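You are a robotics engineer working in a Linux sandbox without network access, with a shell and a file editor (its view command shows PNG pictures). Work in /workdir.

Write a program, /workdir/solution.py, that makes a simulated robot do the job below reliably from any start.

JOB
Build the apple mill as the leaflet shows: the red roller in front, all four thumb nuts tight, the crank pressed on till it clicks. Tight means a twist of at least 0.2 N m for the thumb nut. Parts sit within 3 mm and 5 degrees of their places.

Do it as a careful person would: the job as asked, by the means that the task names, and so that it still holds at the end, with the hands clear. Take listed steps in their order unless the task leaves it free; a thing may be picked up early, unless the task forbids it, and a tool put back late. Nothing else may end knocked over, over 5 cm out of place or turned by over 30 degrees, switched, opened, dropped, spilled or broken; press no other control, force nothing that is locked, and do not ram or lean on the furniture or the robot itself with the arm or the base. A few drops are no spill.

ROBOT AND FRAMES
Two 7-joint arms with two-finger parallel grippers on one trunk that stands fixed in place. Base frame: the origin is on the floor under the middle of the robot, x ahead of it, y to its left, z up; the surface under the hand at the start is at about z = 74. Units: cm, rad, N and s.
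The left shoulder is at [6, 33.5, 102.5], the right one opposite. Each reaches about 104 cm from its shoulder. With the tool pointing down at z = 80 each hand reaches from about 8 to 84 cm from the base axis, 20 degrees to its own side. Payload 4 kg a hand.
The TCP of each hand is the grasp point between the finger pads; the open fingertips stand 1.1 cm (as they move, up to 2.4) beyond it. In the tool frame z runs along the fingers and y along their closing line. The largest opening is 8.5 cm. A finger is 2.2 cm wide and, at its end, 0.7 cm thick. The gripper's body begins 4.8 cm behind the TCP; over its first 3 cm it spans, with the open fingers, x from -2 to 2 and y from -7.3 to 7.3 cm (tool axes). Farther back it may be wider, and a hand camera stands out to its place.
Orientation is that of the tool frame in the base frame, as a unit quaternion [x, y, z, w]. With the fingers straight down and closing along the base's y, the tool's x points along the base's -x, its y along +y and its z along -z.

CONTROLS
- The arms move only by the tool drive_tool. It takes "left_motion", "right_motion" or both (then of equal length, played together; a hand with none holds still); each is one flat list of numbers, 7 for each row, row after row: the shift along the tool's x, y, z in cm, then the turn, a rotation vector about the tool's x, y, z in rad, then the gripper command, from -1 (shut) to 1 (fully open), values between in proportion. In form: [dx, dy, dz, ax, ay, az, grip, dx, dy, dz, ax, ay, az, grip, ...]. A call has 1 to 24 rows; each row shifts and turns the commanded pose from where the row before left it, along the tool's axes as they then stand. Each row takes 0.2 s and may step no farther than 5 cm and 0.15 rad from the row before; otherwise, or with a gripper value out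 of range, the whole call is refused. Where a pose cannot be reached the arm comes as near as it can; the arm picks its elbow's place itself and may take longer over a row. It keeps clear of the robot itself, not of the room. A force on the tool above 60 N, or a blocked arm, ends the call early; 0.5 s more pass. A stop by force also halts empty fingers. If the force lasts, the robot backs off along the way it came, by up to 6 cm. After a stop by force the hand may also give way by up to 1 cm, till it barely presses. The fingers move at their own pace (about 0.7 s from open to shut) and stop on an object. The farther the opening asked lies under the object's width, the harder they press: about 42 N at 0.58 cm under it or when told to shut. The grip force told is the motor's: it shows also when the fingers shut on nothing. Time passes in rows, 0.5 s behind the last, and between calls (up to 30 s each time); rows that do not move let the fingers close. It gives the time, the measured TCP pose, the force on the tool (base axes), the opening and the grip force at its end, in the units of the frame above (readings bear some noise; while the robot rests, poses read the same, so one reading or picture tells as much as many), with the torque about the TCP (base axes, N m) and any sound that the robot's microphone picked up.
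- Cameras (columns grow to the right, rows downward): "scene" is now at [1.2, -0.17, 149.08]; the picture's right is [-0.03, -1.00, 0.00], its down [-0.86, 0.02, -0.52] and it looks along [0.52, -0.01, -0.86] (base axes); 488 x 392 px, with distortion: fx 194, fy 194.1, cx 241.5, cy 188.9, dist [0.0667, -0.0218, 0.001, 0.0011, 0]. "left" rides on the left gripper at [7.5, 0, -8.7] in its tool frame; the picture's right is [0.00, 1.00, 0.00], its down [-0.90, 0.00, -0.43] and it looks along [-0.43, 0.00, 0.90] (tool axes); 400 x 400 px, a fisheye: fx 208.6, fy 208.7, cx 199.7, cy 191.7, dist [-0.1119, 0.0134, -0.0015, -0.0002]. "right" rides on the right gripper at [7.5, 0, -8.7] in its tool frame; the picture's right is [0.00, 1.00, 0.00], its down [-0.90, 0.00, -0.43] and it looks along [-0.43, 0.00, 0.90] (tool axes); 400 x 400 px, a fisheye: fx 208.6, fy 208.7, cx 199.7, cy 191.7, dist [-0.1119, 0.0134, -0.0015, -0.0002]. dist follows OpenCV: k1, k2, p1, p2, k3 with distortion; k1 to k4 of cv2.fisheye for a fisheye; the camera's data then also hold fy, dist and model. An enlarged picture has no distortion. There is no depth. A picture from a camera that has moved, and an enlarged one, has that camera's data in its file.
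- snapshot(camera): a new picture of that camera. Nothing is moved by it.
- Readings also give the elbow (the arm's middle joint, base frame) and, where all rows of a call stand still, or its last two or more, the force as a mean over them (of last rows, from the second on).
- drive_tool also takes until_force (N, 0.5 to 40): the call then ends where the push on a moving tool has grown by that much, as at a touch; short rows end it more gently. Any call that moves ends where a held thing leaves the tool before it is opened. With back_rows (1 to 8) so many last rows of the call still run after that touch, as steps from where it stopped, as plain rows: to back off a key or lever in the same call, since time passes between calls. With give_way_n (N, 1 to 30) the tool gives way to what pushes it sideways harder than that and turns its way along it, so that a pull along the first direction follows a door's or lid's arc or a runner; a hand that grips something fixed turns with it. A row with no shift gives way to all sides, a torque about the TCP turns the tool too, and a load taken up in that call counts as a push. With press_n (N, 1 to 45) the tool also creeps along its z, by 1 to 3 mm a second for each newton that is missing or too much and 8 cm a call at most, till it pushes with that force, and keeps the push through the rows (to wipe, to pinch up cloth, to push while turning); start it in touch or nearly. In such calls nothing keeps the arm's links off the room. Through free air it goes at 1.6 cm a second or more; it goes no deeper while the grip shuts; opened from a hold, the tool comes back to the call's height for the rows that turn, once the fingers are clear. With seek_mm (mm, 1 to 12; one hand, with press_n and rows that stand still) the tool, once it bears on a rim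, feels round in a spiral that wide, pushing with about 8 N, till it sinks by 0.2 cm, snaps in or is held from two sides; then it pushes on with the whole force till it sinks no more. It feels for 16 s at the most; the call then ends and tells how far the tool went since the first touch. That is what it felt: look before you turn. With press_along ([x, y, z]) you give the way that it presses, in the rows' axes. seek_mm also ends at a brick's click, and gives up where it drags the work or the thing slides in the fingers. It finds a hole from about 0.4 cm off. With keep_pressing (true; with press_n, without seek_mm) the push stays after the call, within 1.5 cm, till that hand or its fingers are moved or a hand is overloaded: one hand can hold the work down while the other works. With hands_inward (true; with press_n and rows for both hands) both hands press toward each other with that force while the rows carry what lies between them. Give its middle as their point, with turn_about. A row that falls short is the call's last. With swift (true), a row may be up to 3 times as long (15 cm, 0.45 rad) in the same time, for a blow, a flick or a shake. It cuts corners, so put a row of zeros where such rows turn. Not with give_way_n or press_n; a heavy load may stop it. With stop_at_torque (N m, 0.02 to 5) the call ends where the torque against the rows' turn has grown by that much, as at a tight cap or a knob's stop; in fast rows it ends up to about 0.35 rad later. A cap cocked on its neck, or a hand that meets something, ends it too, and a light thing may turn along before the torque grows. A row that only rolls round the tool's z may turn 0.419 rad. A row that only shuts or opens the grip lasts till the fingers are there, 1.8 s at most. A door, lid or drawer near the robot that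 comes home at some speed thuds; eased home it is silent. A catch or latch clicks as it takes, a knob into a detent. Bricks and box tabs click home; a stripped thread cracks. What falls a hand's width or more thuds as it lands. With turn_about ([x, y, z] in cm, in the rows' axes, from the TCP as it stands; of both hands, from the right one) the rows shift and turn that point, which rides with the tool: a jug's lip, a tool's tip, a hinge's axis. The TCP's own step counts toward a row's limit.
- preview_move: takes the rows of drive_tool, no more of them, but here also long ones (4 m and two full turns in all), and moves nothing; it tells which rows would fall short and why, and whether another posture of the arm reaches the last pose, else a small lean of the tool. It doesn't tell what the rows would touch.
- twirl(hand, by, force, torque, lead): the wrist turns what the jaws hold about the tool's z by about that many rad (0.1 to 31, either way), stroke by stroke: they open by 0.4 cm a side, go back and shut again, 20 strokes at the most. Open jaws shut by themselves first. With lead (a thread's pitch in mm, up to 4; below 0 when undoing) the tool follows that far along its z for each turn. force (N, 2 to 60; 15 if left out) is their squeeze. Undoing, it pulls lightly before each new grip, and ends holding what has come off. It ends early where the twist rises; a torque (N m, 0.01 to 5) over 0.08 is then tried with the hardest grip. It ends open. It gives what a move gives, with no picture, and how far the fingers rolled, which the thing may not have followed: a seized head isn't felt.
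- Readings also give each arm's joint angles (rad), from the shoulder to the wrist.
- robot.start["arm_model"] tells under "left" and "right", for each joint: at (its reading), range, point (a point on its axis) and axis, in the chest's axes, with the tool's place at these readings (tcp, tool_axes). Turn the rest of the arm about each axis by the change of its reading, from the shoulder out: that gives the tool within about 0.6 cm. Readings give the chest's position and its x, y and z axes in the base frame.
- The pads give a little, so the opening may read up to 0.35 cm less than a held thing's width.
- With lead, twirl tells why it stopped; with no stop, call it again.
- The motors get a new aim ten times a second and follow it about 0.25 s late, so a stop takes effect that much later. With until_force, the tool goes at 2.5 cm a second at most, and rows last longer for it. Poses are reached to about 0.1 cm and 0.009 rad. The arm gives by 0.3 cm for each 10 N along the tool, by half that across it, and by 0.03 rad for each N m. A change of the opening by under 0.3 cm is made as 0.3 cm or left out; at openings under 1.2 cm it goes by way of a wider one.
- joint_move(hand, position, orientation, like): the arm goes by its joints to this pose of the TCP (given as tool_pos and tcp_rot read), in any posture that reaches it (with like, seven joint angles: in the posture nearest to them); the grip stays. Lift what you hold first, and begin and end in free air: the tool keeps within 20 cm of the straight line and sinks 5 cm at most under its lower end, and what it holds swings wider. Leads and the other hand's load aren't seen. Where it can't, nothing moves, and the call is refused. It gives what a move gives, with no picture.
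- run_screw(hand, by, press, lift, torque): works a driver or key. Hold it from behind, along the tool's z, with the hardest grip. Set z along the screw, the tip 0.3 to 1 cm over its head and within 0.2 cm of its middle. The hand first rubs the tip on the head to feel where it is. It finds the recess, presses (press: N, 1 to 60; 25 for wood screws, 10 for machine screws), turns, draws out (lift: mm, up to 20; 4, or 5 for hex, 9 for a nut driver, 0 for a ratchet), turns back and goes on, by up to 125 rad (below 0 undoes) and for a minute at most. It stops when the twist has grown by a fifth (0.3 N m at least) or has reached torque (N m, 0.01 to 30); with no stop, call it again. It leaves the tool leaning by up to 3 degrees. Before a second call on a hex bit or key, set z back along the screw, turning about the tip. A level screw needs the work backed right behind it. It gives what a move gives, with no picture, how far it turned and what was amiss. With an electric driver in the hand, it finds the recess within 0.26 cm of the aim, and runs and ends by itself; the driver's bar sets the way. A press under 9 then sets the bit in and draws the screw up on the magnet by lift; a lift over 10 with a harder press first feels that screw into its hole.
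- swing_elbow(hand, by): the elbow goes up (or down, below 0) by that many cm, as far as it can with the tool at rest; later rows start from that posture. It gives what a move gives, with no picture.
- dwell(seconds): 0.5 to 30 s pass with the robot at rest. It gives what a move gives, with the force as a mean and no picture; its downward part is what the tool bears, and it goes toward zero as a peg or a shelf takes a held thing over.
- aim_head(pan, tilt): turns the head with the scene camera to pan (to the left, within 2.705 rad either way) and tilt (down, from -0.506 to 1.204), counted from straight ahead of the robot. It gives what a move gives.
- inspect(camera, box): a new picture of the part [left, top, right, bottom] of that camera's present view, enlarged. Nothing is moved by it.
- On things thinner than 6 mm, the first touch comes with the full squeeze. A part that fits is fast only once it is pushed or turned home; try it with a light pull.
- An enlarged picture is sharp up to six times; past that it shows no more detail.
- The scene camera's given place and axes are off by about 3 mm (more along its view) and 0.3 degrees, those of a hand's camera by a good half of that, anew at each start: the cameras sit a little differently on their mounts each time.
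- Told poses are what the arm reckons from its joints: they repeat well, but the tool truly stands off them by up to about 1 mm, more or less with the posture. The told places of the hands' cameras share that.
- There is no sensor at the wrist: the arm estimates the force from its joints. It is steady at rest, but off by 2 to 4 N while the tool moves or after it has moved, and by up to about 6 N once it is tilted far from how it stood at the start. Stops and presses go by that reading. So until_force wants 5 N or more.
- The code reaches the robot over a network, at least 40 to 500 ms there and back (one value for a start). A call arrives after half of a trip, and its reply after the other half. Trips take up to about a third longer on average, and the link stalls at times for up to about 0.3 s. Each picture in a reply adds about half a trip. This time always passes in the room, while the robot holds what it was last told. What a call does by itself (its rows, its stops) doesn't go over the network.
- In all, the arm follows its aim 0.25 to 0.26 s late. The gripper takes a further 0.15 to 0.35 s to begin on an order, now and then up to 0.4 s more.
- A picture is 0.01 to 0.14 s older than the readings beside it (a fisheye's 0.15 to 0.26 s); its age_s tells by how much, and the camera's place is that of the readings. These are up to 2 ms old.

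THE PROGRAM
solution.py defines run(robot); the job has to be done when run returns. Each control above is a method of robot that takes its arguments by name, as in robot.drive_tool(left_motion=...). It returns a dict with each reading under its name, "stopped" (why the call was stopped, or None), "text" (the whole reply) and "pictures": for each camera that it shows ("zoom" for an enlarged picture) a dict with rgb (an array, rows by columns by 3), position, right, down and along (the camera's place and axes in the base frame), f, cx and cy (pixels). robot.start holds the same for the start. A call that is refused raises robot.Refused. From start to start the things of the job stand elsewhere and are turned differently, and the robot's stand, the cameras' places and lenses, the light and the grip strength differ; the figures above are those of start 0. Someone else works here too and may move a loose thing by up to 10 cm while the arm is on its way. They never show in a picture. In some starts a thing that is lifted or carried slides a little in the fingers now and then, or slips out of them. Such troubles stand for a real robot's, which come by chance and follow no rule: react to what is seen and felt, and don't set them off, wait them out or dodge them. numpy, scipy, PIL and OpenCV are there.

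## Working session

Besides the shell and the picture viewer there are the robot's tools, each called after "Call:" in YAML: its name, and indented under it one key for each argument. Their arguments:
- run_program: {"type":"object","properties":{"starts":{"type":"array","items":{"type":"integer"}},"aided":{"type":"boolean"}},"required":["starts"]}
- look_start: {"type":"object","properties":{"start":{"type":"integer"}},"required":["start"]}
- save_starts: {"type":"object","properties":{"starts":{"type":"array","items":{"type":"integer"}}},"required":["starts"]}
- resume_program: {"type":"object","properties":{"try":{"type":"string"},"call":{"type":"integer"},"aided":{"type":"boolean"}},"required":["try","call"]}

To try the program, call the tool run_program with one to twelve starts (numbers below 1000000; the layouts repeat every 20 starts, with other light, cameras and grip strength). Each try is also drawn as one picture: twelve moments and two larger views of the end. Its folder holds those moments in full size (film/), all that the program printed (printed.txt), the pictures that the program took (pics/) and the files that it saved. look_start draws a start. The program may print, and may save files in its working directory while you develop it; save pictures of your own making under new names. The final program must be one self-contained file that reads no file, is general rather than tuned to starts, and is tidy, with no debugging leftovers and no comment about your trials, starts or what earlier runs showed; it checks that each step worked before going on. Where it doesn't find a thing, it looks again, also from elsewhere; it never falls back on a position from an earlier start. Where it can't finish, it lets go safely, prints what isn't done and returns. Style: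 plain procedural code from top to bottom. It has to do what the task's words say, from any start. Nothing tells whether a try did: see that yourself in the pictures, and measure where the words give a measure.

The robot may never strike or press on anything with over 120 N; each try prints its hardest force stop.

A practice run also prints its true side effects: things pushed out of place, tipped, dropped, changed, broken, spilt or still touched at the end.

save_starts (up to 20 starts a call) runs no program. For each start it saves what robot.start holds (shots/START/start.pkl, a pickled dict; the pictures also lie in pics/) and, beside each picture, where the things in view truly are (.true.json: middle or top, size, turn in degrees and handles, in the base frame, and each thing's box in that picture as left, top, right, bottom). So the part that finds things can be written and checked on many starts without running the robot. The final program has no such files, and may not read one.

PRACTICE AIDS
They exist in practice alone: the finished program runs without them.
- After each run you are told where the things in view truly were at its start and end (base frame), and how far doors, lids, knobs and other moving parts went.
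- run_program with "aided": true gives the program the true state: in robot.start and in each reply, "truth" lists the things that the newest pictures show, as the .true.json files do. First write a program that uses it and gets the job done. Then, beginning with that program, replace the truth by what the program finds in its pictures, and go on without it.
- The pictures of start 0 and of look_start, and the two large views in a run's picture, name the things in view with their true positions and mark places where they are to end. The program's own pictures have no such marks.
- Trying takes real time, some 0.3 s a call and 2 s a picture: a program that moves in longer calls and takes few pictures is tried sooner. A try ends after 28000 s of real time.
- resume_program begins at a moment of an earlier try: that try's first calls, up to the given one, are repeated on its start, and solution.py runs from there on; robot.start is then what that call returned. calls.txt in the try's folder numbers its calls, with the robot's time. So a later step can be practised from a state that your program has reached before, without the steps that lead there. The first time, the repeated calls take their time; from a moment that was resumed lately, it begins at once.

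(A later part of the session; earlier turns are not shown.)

```bash
cd /workdir; wc -l src/*.py dev/*; cat dev/build.sh; cat src/00_head.py src/10_geometry.py src/20_shapes.py src/25_parts.py
```

```text
   12 src/00_head.py
   73 src/10_geometry.py
  122 src/20_shapes.py
  161 src/25_parts.py
   85 src/30_fit.py
  124 src/40_find.py
  175 src/50_move.py
  186 src/60_look.py
   12 dev/build.sh
   18 dev/fit1.py
   65 dev/fit2.py
   19 dev/geo.py
   30 dev/hooks.py
   61 dev/lib0.py
   15 dev/mont.py
   20 dev/run_survey.py
   11 dev/t1.py
   21 dev/t2.py
   36 dev/t3.py
   61 dev/v.py
 1307 total
#!/bin/bash
# build.sh [extra dev files...] : concatenates src into solution.py
cd /workdir
python3 - "$@" <<'PY'
import glob,sys
parts=[open(f).read().strip('\n') for f in sorted(glob.glob('src/*.py'))]
out='\n\n\n'.join(parts)+'\n'
for f in sys.argv[1:]: out+='\n'+open(f).read()
open('solution.py','w').write(out)
compile(out,'solution.py','exec')
print(len(out.split('\n')),'lines')
PY
"""Builds the apple mill: pan, bearing blocks, rollers, clamp bars, thumb nuts, hopper, crank.

Parts are found by matching their shapes to the pictures. Each is picked up, compared with its
place in one hand-camera picture, put in by feel and checked. Lengths are in cm."""
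from functools import lru_cache

import cv2
import numpy as np
from numpy.linalg import inv, norm
from scipy.optimize import least_squares
from scipy.spatial import ConvexHull
from scipy.spatial.transform import Rotation
# ---------------------------------------------------------------- poses and cameras

def pose(p=(0, 0, 0), yaw=0.0, pitch=0.0, roll=0.0):
    """A 4 x 4 pose from a place and turns in degrees about z, then y, then x."""
    T = np.eye(4)
    T[:3, :3] = Rotation.from_euler("ZYX", [yaw, pitch, roll], degrees=True).as_matrix()
    T[:3, 3] = p
    return T


def small_move(v):
    """The pose of a shift v[:3] and a rotation vector v[3:]."""
    T = np.eye(4)
    T[:3, :3] = Rotation.from_rotvec(v[3:]).as_matrix()
    T[:3, 3] = v[:3]
    return T


def as_move(T):
    return np.r_[T[:3, 3], Rotation.from_matrix(T[:3, :3]).as_rotvec()]


def carry(T, points):
    return np.asarray(points, float) @ T[:3, :3].T + T[:3, 3]


def shifted(T, by):
    return pose(by) @ T


def unit(v):
    v = np.asarray(v, float)
    return v / np.maximum(norm(v, axis=-1, keepdims=True), 1e-9)


def yaw_of(T):
    return np.degrees(np.arctan2(T[1, 0], T[0, 0]))


def view_of(picture):
    """A picture with its lens, its camera's pose and a smoothed copy for finding edges."""
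    u, _, vt = np.linalg.svd(np.column_stack([picture[k] for k in ("right", "down", "along")]))
    T = pose(picture["position"])
    T[:3, :3] = u @ vt
    image = cv2.GaussianBlur(picture["rgb"].astype(np.float32), (0, 0), 0.8)
    return dict(picture, T=T, image=image)


def project(view, points):
    x, y, z = carry(inv(view["T"]), np.atleast_2d(points)).T
    if view.get("model") == "fisheye":
        r = np.hypot(x, y) + 1e-9
        angle = np.minimum(np.arctan2(r, z), 1.5)
        bent = angle * np.polyval(np.r_[view["dist"][::-1], 1], angle ** 2) / r
        a, b = x * bent, y * bent
    else:
        a, b = x / np.maximum(z, 0.05), y / np.maximum(z, 0.05)
        if "dist" in view:
            r2 = np.minimum(a * a + b * b, 3.0)
            bent = 1 + view["dist"][0] * r2 + view["dist"][1] * r2 ** 2
            a, b = a * bent, b * bent
    return np.column_stack([view["cx"] + view["f"] * a, view["cy"] + view.get("fy", view["f"]) * b])


def in_picture(view, pixels, margin=2):
    rows, columns = view["rgb"].shape[:2]
    return np.all((pixels >= margin) & (pixels <= [columns - 1 - margin, rows - 1 - margin]), axis=-1)


def colours_at(image, pixels):
    flat = pixels.reshape(-1, pixels.shape[-2], 2).astype(np.float32)
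    got = cv2.remap(image, flat[..., 0], flat[..., 1], cv2.INTER_LINEAR, borderMode=cv2.BORDER_REPLICATE)
    return got.reshape(pixels.shape[:-1] + image.shape[2:])
# ---------------------------------------------------------------- shapes

def new_shape(spacing):
    """Edge points with their directions, round rods, convex solids, and points on the solids' edges."""
    return dict(spacing=spacing, edges=np.zeros((0, 6)), rods=np.zeros((0, 7)), solids=[], skin=np.zeros((0, 3)))


def spread(a, b, spacing):
    n = int(norm(np.subtract(b, a)) / spacing + 0.6137) or 1
    return np.asarray(a) + np.outer((np.arange(n) + 0.5) / n, np.subtract(b, a))


def add_line(shape, a, b):
    points = spread(a, b, shape["spacing"])
    along = np.tile(unit(np.subtract(b, a)), (len(points), 1))
    shape["edges"] = np.vstack([shape["edges"], np.hstack([points, along])])


def add_loop(shape, corners):
    for a, b in zip(corners, np.roll(corners, -1, axis=0)):
        add_line(shape, a, b)


def rectangle(x0, x1, y0, y1, z):
    return np.array([[x0, y0, z], [x1, y0, z], [x1, y1, z], [x0, y1, z]], float)


def circle(middle, axis, radius, n):
    u = unit(np.cross(axis, [0.48, 0.6, 0.64]))
    angles = np.arange(n) * 2 * np.pi / n
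    return middle + radius * (np.outer(np.cos(angles), u) + np.outer(np.sin(angles), np.cross(unit(axis), u)))


def add_ring(shape, middle, axis, radius):
    points = circle(middle, axis, radius, max(12, int(6.2832 * radius / shape["spacing"])))
    along = unit(np.cross(axis, points - middle))
    shape["edges"] = np.vstack([shape["edges"], np.hstack([points, along])])


def add_solid(shape, corners):
    corners = np.asarray(corners, float)
    hull = ConvexHull(corners)
    planes = hull.equations[np.unique(hull.equations.round(4) + 0.0, axis=0, return_index=True)[1]]
    on_plane = np.abs(corners @ planes[:, :3].T + planes[:, 3]) < 1e-3
    pairs = np.argwhere(np.triu(on_plane.astype(int) @ on_plane.T.astype(int), 1) >= 2)
    shape["skin"] = np.vstack([shape["skin"], corners] + [spread(corners[i], corners[j], 0.5) for i, j in pairs])
    shape["solids"].append(dict(planes=planes, corners=corners, low=corners.min(axis=0), high=corners.max(axis=0)))


def add_prism(shape, foot, top, lines=True):
    add_solid(shape, np.vstack([foot, top]))
    if lines:
        add_loop(shape, foot)
        add_loop(shape, top)
        for a, b in zip(foot, top):
            add_line(shape, a, b)


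def add_box(shape, x0, x1, y0, y1, z0, z1, lines=True):
    add_prism(shape, rectangle(x0, x1, y0, y1, z0), rectangle(x0, x1, y0, y1, z1), lines)


def add_rod(shape, a, b, radius, rings=(True, True)):
    axis = unit(np.subtract(b, a))
    points = spread(a, b, shape["spacing"])
    shape["rods"] = np.vstack([shape["rods"], np.hstack([points, np.tile(np.r_[axis, radius], (len(points), 1))])])
    add_solid(shape, np.vstack([circle(end, axis, radius, 12) for end in (a, b)]))
    for end, wanted in zip((a, b), rings):
        if wanted:
            add_ring(shape, np.array(end, float), axis, radius)


def outline(shape, eye):
    """Edge points and directions of a shape as seen from eye, in the shape's own axes."""
    at, axis, radius = shape["rods"][:, :3], shape["rods"][:, 3:6], shape["rods"][:, 6:]
    side = unit(np.cross(axis, eye - at)) * radius
    edges = np.vstack([shape["edges"], np.hstack([at + side, axis]), np.hstack([at - side, axis])])
    return edges[:, :3], edges[:, 3:]


def hidden(shape, T, eye, points):
    """Which points the shape at pose T hides from eye."""
    eye, points = carry(inv(T), eye), carry(inv(T), points)
    out = np.zeros(len(points), bool)
    for solid in shape["solids"]:
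        planes = solid["planes"]
        height = points @ planes[:, :3].T + planes[:, 3] + 0.012
        rate = (eye - points) @ planes[:, :3].T
        cross = -height / np.where(np.abs(rate) < 1e-9, 1e-9, rate)
        enter = np.where(rate < 0, cross, 0).max(axis=1)
        leave = np.where(rate >= 0, cross, 1).min(axis=1)
        out |= np.maximum(enter, 0) < np.minimum(leave, 1)
    return out


def nearest(shape, points, limit):
    """How far the nearest of these points, in the shape's own axes, stays from it; limit at the most."""
    least = limit
    for solid in shape["solids"]:
        close = points[np.all((points > solid["low"] - least) & (points < solid["high"] + least), axis=1)]
        if len(close):
            least = min(least, max((close @ solid["planes"][:, :3].T + solid["planes"][:, 3]).max(axis=1).min(), 0.0))
    return least


def near_points(points, shape, limit):
    low, high = shape["skin"].min(axis=0) - limit, shape["skin"].max(axis=0) + limit
    return points[np.all((points > low) & (points < high), axis=1)]


def gap_between(one, at, other, other_at, limit):
    """The clearance between two shapes, limit at the most."""
    if norm(at[:3, 3] - other_at[:3, 3]) > one["radius"] + other["radius"] + limit:
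        return limit
    relative = inv(other_at) @ at
    limit = nearest(other, near_points(carry(relative, one["skin"]), other, limit), limit)
    return nearest(one, near_points(carry(inv(relative), other["skin"]), one, limit), limit)


def finished(shape, **facts):
    corners = np.vstack([solid["corners"] for solid in shape["solids"]])
    return dict(shape, corners=corners, radius=norm(corners, axis=1).max(), **facts)
# ---------------------------------------------------------------- the parts, in their axes as they sit in the mill

UP = np.array([0.0, 0.0, 1.0])


def frame_shape():
    s = new_shape(0.25)
    add_box(s, -9, 9, -10, 10, 0, 0.8, lines=False)
    add_loop(s, rectangle(-8.95, 8.95, -9.95, 9.95, 0.75))
    add_box(s, 6.7, 7.7, -5.1, 5.1, 0.8, 3.8)
    for side in (-1, 1):
        add_box(s, -7.53, 7.53, side * 5.1, side * 7.7, 0.8, 11.0)
        for end in (-1, 1):
            add_loop(s, rectangle(end * 1.35, end * 3.85, side * 5.55, side * 7.25, 11.0))
            add_rod(s, (end * 6.2, side * 6.4, 11.0), (end * 6.2, side * 6.4, 12.25), 0.79)
            add_rod(s, (end * 6.2, side * 6.4, 12.25), (end * 6.2, side * 6.4, 14.1), 0.3, (False, False))
    return finished(s, colour="green", level=6.0, period=360, rests=[pose()])


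def rack_shape():
    s = new_shape(0.3)
    add_box(s, -6.15, 6.15, -8.9, 8.9, 0, 0.55)
    for side in (-1, 1):
        for x0, x1 in ((-6.0, -4.5), (-3.3, 3.3), (4.5, 6.0)):
            add_box(s, x0, x1, side * 5.9, side * 6.9, 0.55, 3.6)
    return finished(s)


def leaflet_shape():
    s = new_shape(0.5)
    face = np.array([[0, -21, 0.2], [0, 21, 0.2], [19.0, 21, 26.5], [19.0, -21, 26.5]])
    add_solid(s, np.vstack([face, face[2:] * [1, 1, 0]]))
    add_loop(s, face)
    return finished(s, colour="bright", level=0.0, period=360, rests=[pose()], patches=[face])


def rounded(half_x, half_y, radius, z):
    angles = np.radians([0, 45, 90, 90, 135, 180, 180, 225, 270, 270, 315, 360])
    signs = np.repeat([(1, 1), (-1, 1), (-1, -1), (1, -1)], 3, axis=0)
    flat = signs * [half_x - radius, half_y - radius] + radius * np.column_stack([np.cos(angles), np.sin(angles)])
    return np.column_stack([flat, np.full(12, z)])


def add_walls(shape, foot, rim, thickness):
    for i in range(len(rim)):
        outer = np.array([foot[i - 1], foot[i], rim[i - 1], rim[i]])
        add_solid(shape, np.vstack([outer, outer - thickness * np.sign(outer) * [1, 1, 0]]))


def pan_shape():
    s = new_shape(0.25)
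    rim = rounded(6.5, 4.8, 0.7, 4.85)
    corners = [0, 2, 3, 5, 6, 8, 9, 11]
    add_walls(s, rounded(6.4, 4.7, 0.7, 0)[corners], rim[corners], 0.2)
    add_box(s, -6.2, 6.2, -4.5, 4.5, 0, 0.2, lines=False)
    add_loop(s, rim)
    add_box(s, -10.97, -6.5, -0.97, 0.97, 2.8, 4.37)
    return finished(s, colour="grey", level=4.8, period=360, rests=[pose()], patches=[rim, s["solids"][-1]["corners"]])


def block_shape():
    s = new_shape(0.1)
    half = [(1.19, 0), (1.19, 2.59), (0.69, 2.59), (0.545, 2.44), (0.545, 1.4)]
    face = np.array([(x, 0.785, z) for x, z in half + [(-x, z) for x, z in half[::-1]]])
    back = face * [1, -1, 1]
    add_loop(s, face)
    add_loop(s, back)
    for a, b in zip(face, back):
        add_line(s, a, b)
    add_box(s, -1.19, 1.19, -0.785, 0.785, 0, 1.4, lines=False)
    for horn in (slice(0, 5), slice(5, 10)):
        add_solid(s, np.vstack([face[horn], back[horn]]))
    rests = [pose(), pose((0, 1.3, 0.8), roll=90), pose((-1.3, 0, 1.2), pitch=90), pose((0, 0, 2.6), roll=180)]
    return finished(s, colour="brass", level=1.6, period=180, rests=rests)


def roller_shape(colour, right_end):
    s = new_shape(0.2)
    add_rod(s, (0, -4.77, 0), (0, 4.77, 0), 2.3)
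    add_rod(s, (0, 4.77, 0), (0, 7.75, 0), 0.49, (False, True))
    add_rod(s, (0, -4.77, 0), (0, right_end, 0), 0.49, (False, True))
    return finished(s, colour=colour, level=2.7, period=180 if colour == "bright" else 360,
                    rests=[pose((0, 0, 2.25))], patches=[s["solids"][0]["corners"]])


def bar_shape():
    s = new_shape(0.15)
    add_box(s, -7.5, 7.5, -1.1, 1.1, 0, 0.8)
    add_rod(s, (0, 0, 0.8), (0, 0, 1.95), 0.39, (False, False))
    for end in (-1, 1):
        add_ring(s, np.array([end * 6.2, 0, 0.8]), UP, 0.345)
    return finished(s, colour="bright", level=0.8, period=180, rests=[pose()])


def nut_shape():
    s = new_shape(0.1)
    add_rod(s, (0, 0, 0.45), (0, 0, 1.66), 1.33)
    add_rod(s, (0, 0, 0), (0, 0, 0.45), 0.8, (True, False))
    for z in (0, 1.66):
        add_ring(s, z * UP, UP, 0.33)
    rests = [pose(), pose((0, 1.05, 1.3), roll=90), pose((0, 0, 1.66), roll=180)]
    return finished(s, colour="dark", level=1.4, period=0, rests=rests)


def hopper_shape():
    s = new_shape(0.25)
    foot, rim = rectangle(-3.95, 3.95, -5.07, 5.07, 0.9), rectangle(-7.15, 7.15, -7.53, 7.53, 9.52)
    add_walls(s, foot, rim, 0.12)
    add_loop(s, rim)
    add_loop(s, rim - 0.14 * np.sign(rim) * [1, 1, 0])
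    add_loop(s, foot)
    for a, b in zip(foot, rim):
        add_line(s, a, b)
    add_box(s, -0.68, 0.68, -6.88, 6.88, 8.0, 9.4)
    for side in (-1, 1):
        add_box(s, -3, 3, side * 5.3, side * 7.7, 0, 0.35)
        add_ring(s, np.array([0, side * 6.4, 0.35]), UP, 0.5)
    return finished(s, colour="grey", level=9.5, period=180, rests=[pose()], patches=[rim])


def crank_shape():
    s = new_shape(0.12)
    add_rod(s, (0, 0, 0), (0, -2.2, 0), 1.295)
    add_box(s, 1.15, 7.97, -0.76, -0.02, -0.72, 0.72)
    patches = [solid["corners"] for solid in s["solids"]]
    add_rod(s, (6.9, -0.76, 0), (6.9, -5.72, 0), 0.95)
    add_ring(s, np.zeros(3), (0, 1, 0), 0.67)
    add_ring(s, np.array([0, -2.4, 0]), (0, 1, 0), 1.08)
    rests = [pose((0, 0, 1.3), pitch=2.9), pose((0, 0, 1.3), pitch=2.9, roll=180), pose(roll=-90)]
    return finished(s, colour="red", level=1.2, period=360, rests=rests, patches=patches)


SHAPES = {"frame": frame_shape(), "rack": rack_shape(), "leaflet": leaflet_shape(), "pan": pan_shape(),
          "block": block_shape(), "white roller": roller_shape("bright", -7.75),
          "red roller": roller_shape("red", -10.45), "bar": bar_shape(), "nut": nut_shape(),
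          "hopper": hopper_shape(), "crank": crank_shape()}


def fingertip(gap):
    """How far the fingertips stand beyond the TCP at this opening."""
    return 2.4 - 5.7 * (1 - np.sqrt(1 - ((gap / 2 - 0.6) / 5.7) ** 2))


@lru_cache(maxsize=None)
def gripper_shape(gap):
    """The hand with its camera and wrist, in the tool's axes."""
    s = new_shape(0.5)
    tip, half = fingertip(gap), gap / 2
    for side in (-1, 1):
        add_box(s, -1.1, 1.1, side * half, side * (half + 0.75), tip - 3.8, tip, lines=False)
        add_box(s, -0.9, 0.9, side * (half + 0.7), side * (half + 1.35), tip - 3.8, tip - 0.6, lines=False)
        link = [(half + 0.05, tip - 3.8), (half + 1.4, tip - 3.6), (half + 3.1, tip - 4.4),
                (6.2 + 0.13 * gap, tip - 9.0), (4.0, -10.0), (half * 0.45 + 0.05, -6.0)]
        add_solid(s, [(x * (1.45 if z > tip - 5 else 2.0), side * y, z) for y, z in link for x in (-1, 1)])
    add_solid(s, [(x, side * y, z) for x in (-2, 2) for side in (-1, 1) for y, z in ((2.4, -4.8), (4.2, -8), (3.8, -10.5))])
    add_solid(s, np.vstack([circle(z * UP, UP, r, 10) for z, r in ((-10.0, 4.0), (-16.0, 4.9), (-35.0, 4.9))]))
    add_box(s, -5.5, -2.9, -1.8, 1.8, -12.1, -8.3, lines=False)
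    sight = list(s["solids"])
    add_box(s, 3.5, 9.6, -1.3, 1.3, -12.5, -8.2, lines=False)
    add_box(s, 3.5, 7.7, -4.7, 4.7, -16.2, -13.6, lines=False)
    return finished(s, sight=dict(solids=sight))
```

```bash
cd /workdir; cat src/30_fit.py src/40_find.py
```

```text
# ---------------------------------------------------------------- fitting shapes to pictures

def seen_edges(shape, T, view, blockers):
    """The unhidden edge points of a shape: own places, pixels and normals in the picture."""
    eye = view["T"][:3, 3]
    own, along = outline(shape, carry(inv(T), eye))
    points = carry(T, own)
    pixels = project(view, points)
    keep = np.flatnonzero(in_picture(view, pixels, 3))
    for other, at in [(shape, T)] + list(blockers) + view.get("blockers", []):
        keep = keep[~hidden(other, at, eye, points[keep])]
    tangent = unit(project(view, points[keep] + 0.01 * along[keep] @ T[:3, :3].T) - pixels[keep])
    return own[keep], pixels[keep], tangent[:, ::-1] * [1, -1]


def edge_profile(view, pixels, normals, reach):
    """Steps along each normal, and how fast the colour changes at each of them."""
    steps = np.arange(-reach - 1, reach + 1.01, 0.5)
    across = pixels[:, None] + steps[None, :, None] * normals[:, None]
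    tangent = (normals[:, ::-1] * [1, -1])[:, None]
    colours = sum(colours_at(view["image"], across + k * tangent) for k in (-2, -1, 0, 1, 2)) / 5
    return steps[1:-1], norm(colours[:, 2:] - colours[:, :-2], axis=2)


def edge_offsets(view, pixels, normals, reach):
    """How far along its normal each point's best edge lies, and a weight for it."""
    steps, slope = edge_profile(view, pixels, normals, reach)
    mid = slope[:, 1:-1]
    peak = (mid >= slope[:, :-2]) & (mid > slope[:, 2:]) & (mid > 2.0)
    worth = np.where(peak, np.sqrt(mid) * np.exp(-(steps[1:-1] / reach) ** 2), 0)
    k, i = worth.argmax(axis=1) + 1, np.arange(len(pixels))
    a, b, c = slope[i, k - 1], slope[i, k], slope[i, k + 1]
    found = worth.max(axis=1) > 0
    offset = steps[k] + 0.25 * (a - c) / np.minimum(a - 2 * b + c, -1e-6)
    return np.where(found, offset, reach), np.where(found, b ** 2 / (b ** 2 + 36), 0)


def fit(shape, T, views, slack, blockers=(), reaches=(8, 5, 3, 2, 2), expected=None):
    """Pulls a shape's edges onto those in the pictures.

    slack holds the spread allowed about the expected pose, along and about the shape's own axes.
    Gives the pose, the share of its edges that are confirmed, and how many edge points were seen."""
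    expected = T if expected is None else expected
    prior = 4.0 / np.maximum(slack, 1e-5) ** 2
    for reach in reaches:
        rates, offsets, weights = [], [], []
        for view in views:
            own, pixels, normals = seen_edges(shape, T, view, blockers)
            if len(own):
                offset, weight = edge_offsets(view, pixels, normals, reach)
                nudged = [project(view, carry(T @ small_move(1e-4 * e), own)) for e in np.eye(6)]
                rates.append(np.column_stack([((p - pixels) * normals).sum(axis=1) / 1e-4 for p in nudged]))
                offsets.append(offset)
                weights.append(weight)
        if sum(map(len, offsets)) < 8:
            return T, 0.0, 0
        rate, offset, weight = np.vstack(rates), np.concatenate(offsets), np.concatenate(weights)
        strayed, step = as_move(inv(expected) @ T), np.zeros(6)
        for width in reach * np.array([1, 0.7, 0.5, 0.4, 0.35, 0.35]):
            w = weight / (1 + ((offset - rate @ step) / width) ** 2) ** 2
            step = np.linalg.solve(rate.T @ (rate * w[:, None]) + np.diag(prior), rate.T @ (w * offset) - prior * strayed)
        T = T @ small_move(step)
    return T, float(np.mean(weight * (np.abs(offset - rate @ step) < 1.2))), len(offset)


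def align(shape, T, view, turns, reach, blockers=()):
    """A coarse search over turns about the vertical and shifts of the picture; gives the best pose and score."""
    grid = np.arange(-reach, reach + 0.1, 1.5)
    shifts = np.stack(np.meshgrid(grid, grid), axis=-1).reshape(-1, 2)
    best = (T, 0.0)
    for turn in turns:
        turned = pose(T[:3, 3], turn) @ pose(-T[:3, 3]) @ T
        own, pixels, normals = seen_edges(shape, turned, view, blockers)
        if len(own) < 8:
            continue
        every = slice(None, None, len(own) // 250 + 1)
        steps, slope = edge_profile(view, pixels[every], normals[every], 1.5 * reach + 1)
        worth = cv2.GaussianBlur(slope ** 2 / (slope ** 2 + 36), (7, 1), 1.5)
        index = np.rint((normals[every] @ shifts.T - steps[0]) * 2).astype(int)
        scores = np.take_along_axis(worth, index, axis=1).mean(axis=0)
        if scores.max() > best[1]:
            middle = carry(turned, own).mean(axis=0)
            depth = (middle - view["T"][:3, 3]) @ view["T"][:3, 2]
            best = (shifted(turned, view["T"][:3, :2] @ shifts[scores.argmax()] * depth / view["f"]), scores.max())
    return best
# ---------------------------------------------------------------- finding parts

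def ramp(values, low, high):
    return np.clip((values - low) / (high - low), 0, 1)


def table_colour(view, middle):
    """The colour of the bare table in a picture."""
    grid = np.mgrid[-24:34:1.0, -58:58:1.0].reshape(2, -1).T
    pixels = project(view, np.column_stack([grid, np.zeros(len(grid))]) + middle)
    colours = np.log(colours_at(view["image"], pixels[in_picture(view, pixels)][None])[0] + 4)
    redness = colours[:, 0] - colours[:, 2]
    low, high = np.percentile(redness, [55, 90])
    return np.exp(np.median(colours[(redness >= low) & (redness <= high)], axis=0))


def colour_mask(view, colour):
    """How much each pixel looks like this colour, judged against the table's."""
    red, green, blue = np.log((view["image"] + 4) / view["table"]).transpose(2, 0, 1)
    warm, yellow = red - green, green - blue
    if colour == "green":
        return ramp(-warm, 0.33, 0.55)
    if colour == "red":
        return ramp(warm, 0.25, 0.5) * ramp(-yellow, -0.25, -0.05)
    if colour == "brass":
        return ramp(yellow, 0.2, 0.45)
    grey = ramp(-warm - yellow, 0.12, 0.3) * ramp(warm, -0.7, -0.55)
    if colour == "bright":
        return grey * ramp(green, 0.0, 0.35)
    if colour == "dark":
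        return np.maximum(grey * ramp(-green, -0.7, -0.4), ramp(-green, 0.9, 1.3) * ramp(-yellow, -0.15, 0))
    return grey


def paint(canvas, polygons):
    for polygon in polygons:
        hull = cv2.convexHull(np.clip(polygon * 8, -1e5, 1e5).astype(np.int32))
        cv2.fillConvexPoly(canvas, hull, 1.0, cv2.LINE_8, 3)
    return canvas


def patches_of(shape):
    return shape.get("patches") or [solid["corners"] for solid in shape["solids"]]


def covered(view, things):
    """The pixels that these things take up."""
    canvas = np.zeros(view["rgb"].shape[:2], np.float32)
    for shape, T in things:
        ahead = [c for c in (carry(T, solid["corners"]) for solid in shape["solids"])
                 if (carry(inv(view["T"]), c)[:, 2] > 0.5).any()]
        paint(canvas, [project(view, corners) for corners in ahead])
    return canvas


def colour_match(shape, T, view, mask, known):
    """The share of a shape's pixels that have its colour, less part of that share around it."""
    inside = paint(np.zeros_like(mask), [project(view, carry(T, patch)) for patch in patches_of(shape)])
    width = int(0.5 * view["f"] / norm(T[:3, 3] - view["T"][:3, 3])) + 2
    whole = cv2.dilate(covered(view, [(shape, T)]), np.ones((3, 3), np.uint8))
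    around = (cv2.dilate(whole, np.ones((2 * width + 1,) * 2, np.uint8)) - whole) * (1 - known)
    inside *= 1 - known
    return (mask * inside).sum() / (inside.sum() + 20) - 0.6 * (mask * around).sum() / (around.sum() + 20)


def silhouette_peaks(shape, rest, view, mask, middle, half, least=0.3):
    """Where on the table, and turned how, a resting shape covers the colour mask best."""
    scale = 3.0 if shape["radius"] < 4 else 2.0 if shape["radius"] < 9 else 1.0
    level, eye = middle[2] + shape["level"], view["T"][:3, 3]
    pad = int((shape["radius"] + 2.5) * scale)
    xs, ys = [c + np.arange(-int(h * scale) - pad, int(h * scale) + pad + 1) / scale for c, h in zip(middle, half)]
    grid = np.stack(np.broadcast_arrays(xs[None, :], ys[:, None], level), axis=-1)
    pixels = project(view, grid.reshape(-1, 3)).reshape(len(ys), len(xs), 2)
    flat = colours_at(cv2.GaussianBlur(mask, (0, 0), 1.0), pixels) * in_picture(view, pixels).astype(np.float32)
    period = shape["period"] if rest[2, 2] > 0.9 or rest[2, 2] < -0.9 else 360
    turns = np.arange(0, max(period, 1), 30 if shape["radius"] < 4 else 7.5)
    scores = []
    for turn in turns:
        corners = [carry(pose(middle, turn) @ rest, patch) - eye for patch in patches_of(shape)]
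        outlines = [(eye + c * (level - eye[2]) / c[:, 2:] - middle)[:, :2] * scale + pad for c in corners]
        inside = paint(np.zeros((2 * pad + 1,) * 2, np.float32), outlines)
        around = cv2.dilate(inside, np.ones((5, 5), np.uint8)) - inside
        scores.append(cv2.matchTemplate(flat, inside / inside.sum() - 0.8 * around / around.sum(), cv2.TM_CCORR))
    best, which = np.max(scores, axis=0), np.argmax(scores, axis=0)
    peaks = np.argwhere((best > least) & (best >= cv2.dilate(best, np.ones((7, 7), np.uint8))))
    peaks = sorted(peaks, key=lambda peak: -best[tuple(peak)])[:7]
    return [pose((xs[j + pad], ys[i + pad], middle[2]), turns[which[i, j]]) @ rest for i, j in peaks]


def resting_slack(T, shift, height, turn, lean):
    """The slack of a thing that rests on the table, put in its own axes."""
    upright = T[2, :3] ** 2
    return np.r_[shift + (height - shift) * upright, lean + (turn - lean) * upright]


def onto_level(T, view, z):
    """The pose slid along the camera's ray till its origin has this height."""
    ray = T[:3, 3] - view["T"][:3, 3]
    return shifted(T, ray * (z - T[2, 3]) / ray[2])


def settle_on_table(shape, T, view, mask, known, blockers):
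    """Refines a rough resting pose; gives a score for the match, and the pose."""
    pixels_per_cm = view["f"] / norm(T[:3, 3] - view["T"][:3, 3])
    turns = np.arange(-24, 25, 8) if shape["radius"] < 4 else np.arange(-7.5, 8, 2.5)
    if shape["period"] == 0 and abs(T[2, 2]) > 0.9:
        turns = [0]
    start, _ = align(shape, T, view, turns, min(pixels_per_cm * (0.4 + 0.1 * shape["radius"]), 18), blockers)
    start = onto_level(start, view, T[2, 3])
    T, edges, _ = fit(shape, start, [view], resting_slack(start, 1.0, 0.01, 0.3, 0.001), blockers, (5, 3, 2))
    in_view = in_picture(view, project(view, carry(T, shape["skin"]))).mean()
    return edges * colour_match(shape, T, view, mask, known) * min(1.0, in_view / 0.8), T


def detect(kind, view, middle, half, blockers, rests=None):
    """The resting poses of a kind of part within half of middle in a picture, with scores, the best first."""
    shape = SHAPES[kind]
    known = covered(view, list(blockers) + view.get("blockers", []))
    mask = colour_mask(view, shape["colour"]) * (1 - known)
    found = []
    for rest in rests or shape["rests"]:
        for T in silhouette_peaks(shape, rest, view, mask, np.asarray(middle, float), half):
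            found.append(settle_on_table(shape, T, view, mask, known, blockers))
    return sorted(found, key=lambda item: -item[0])
```

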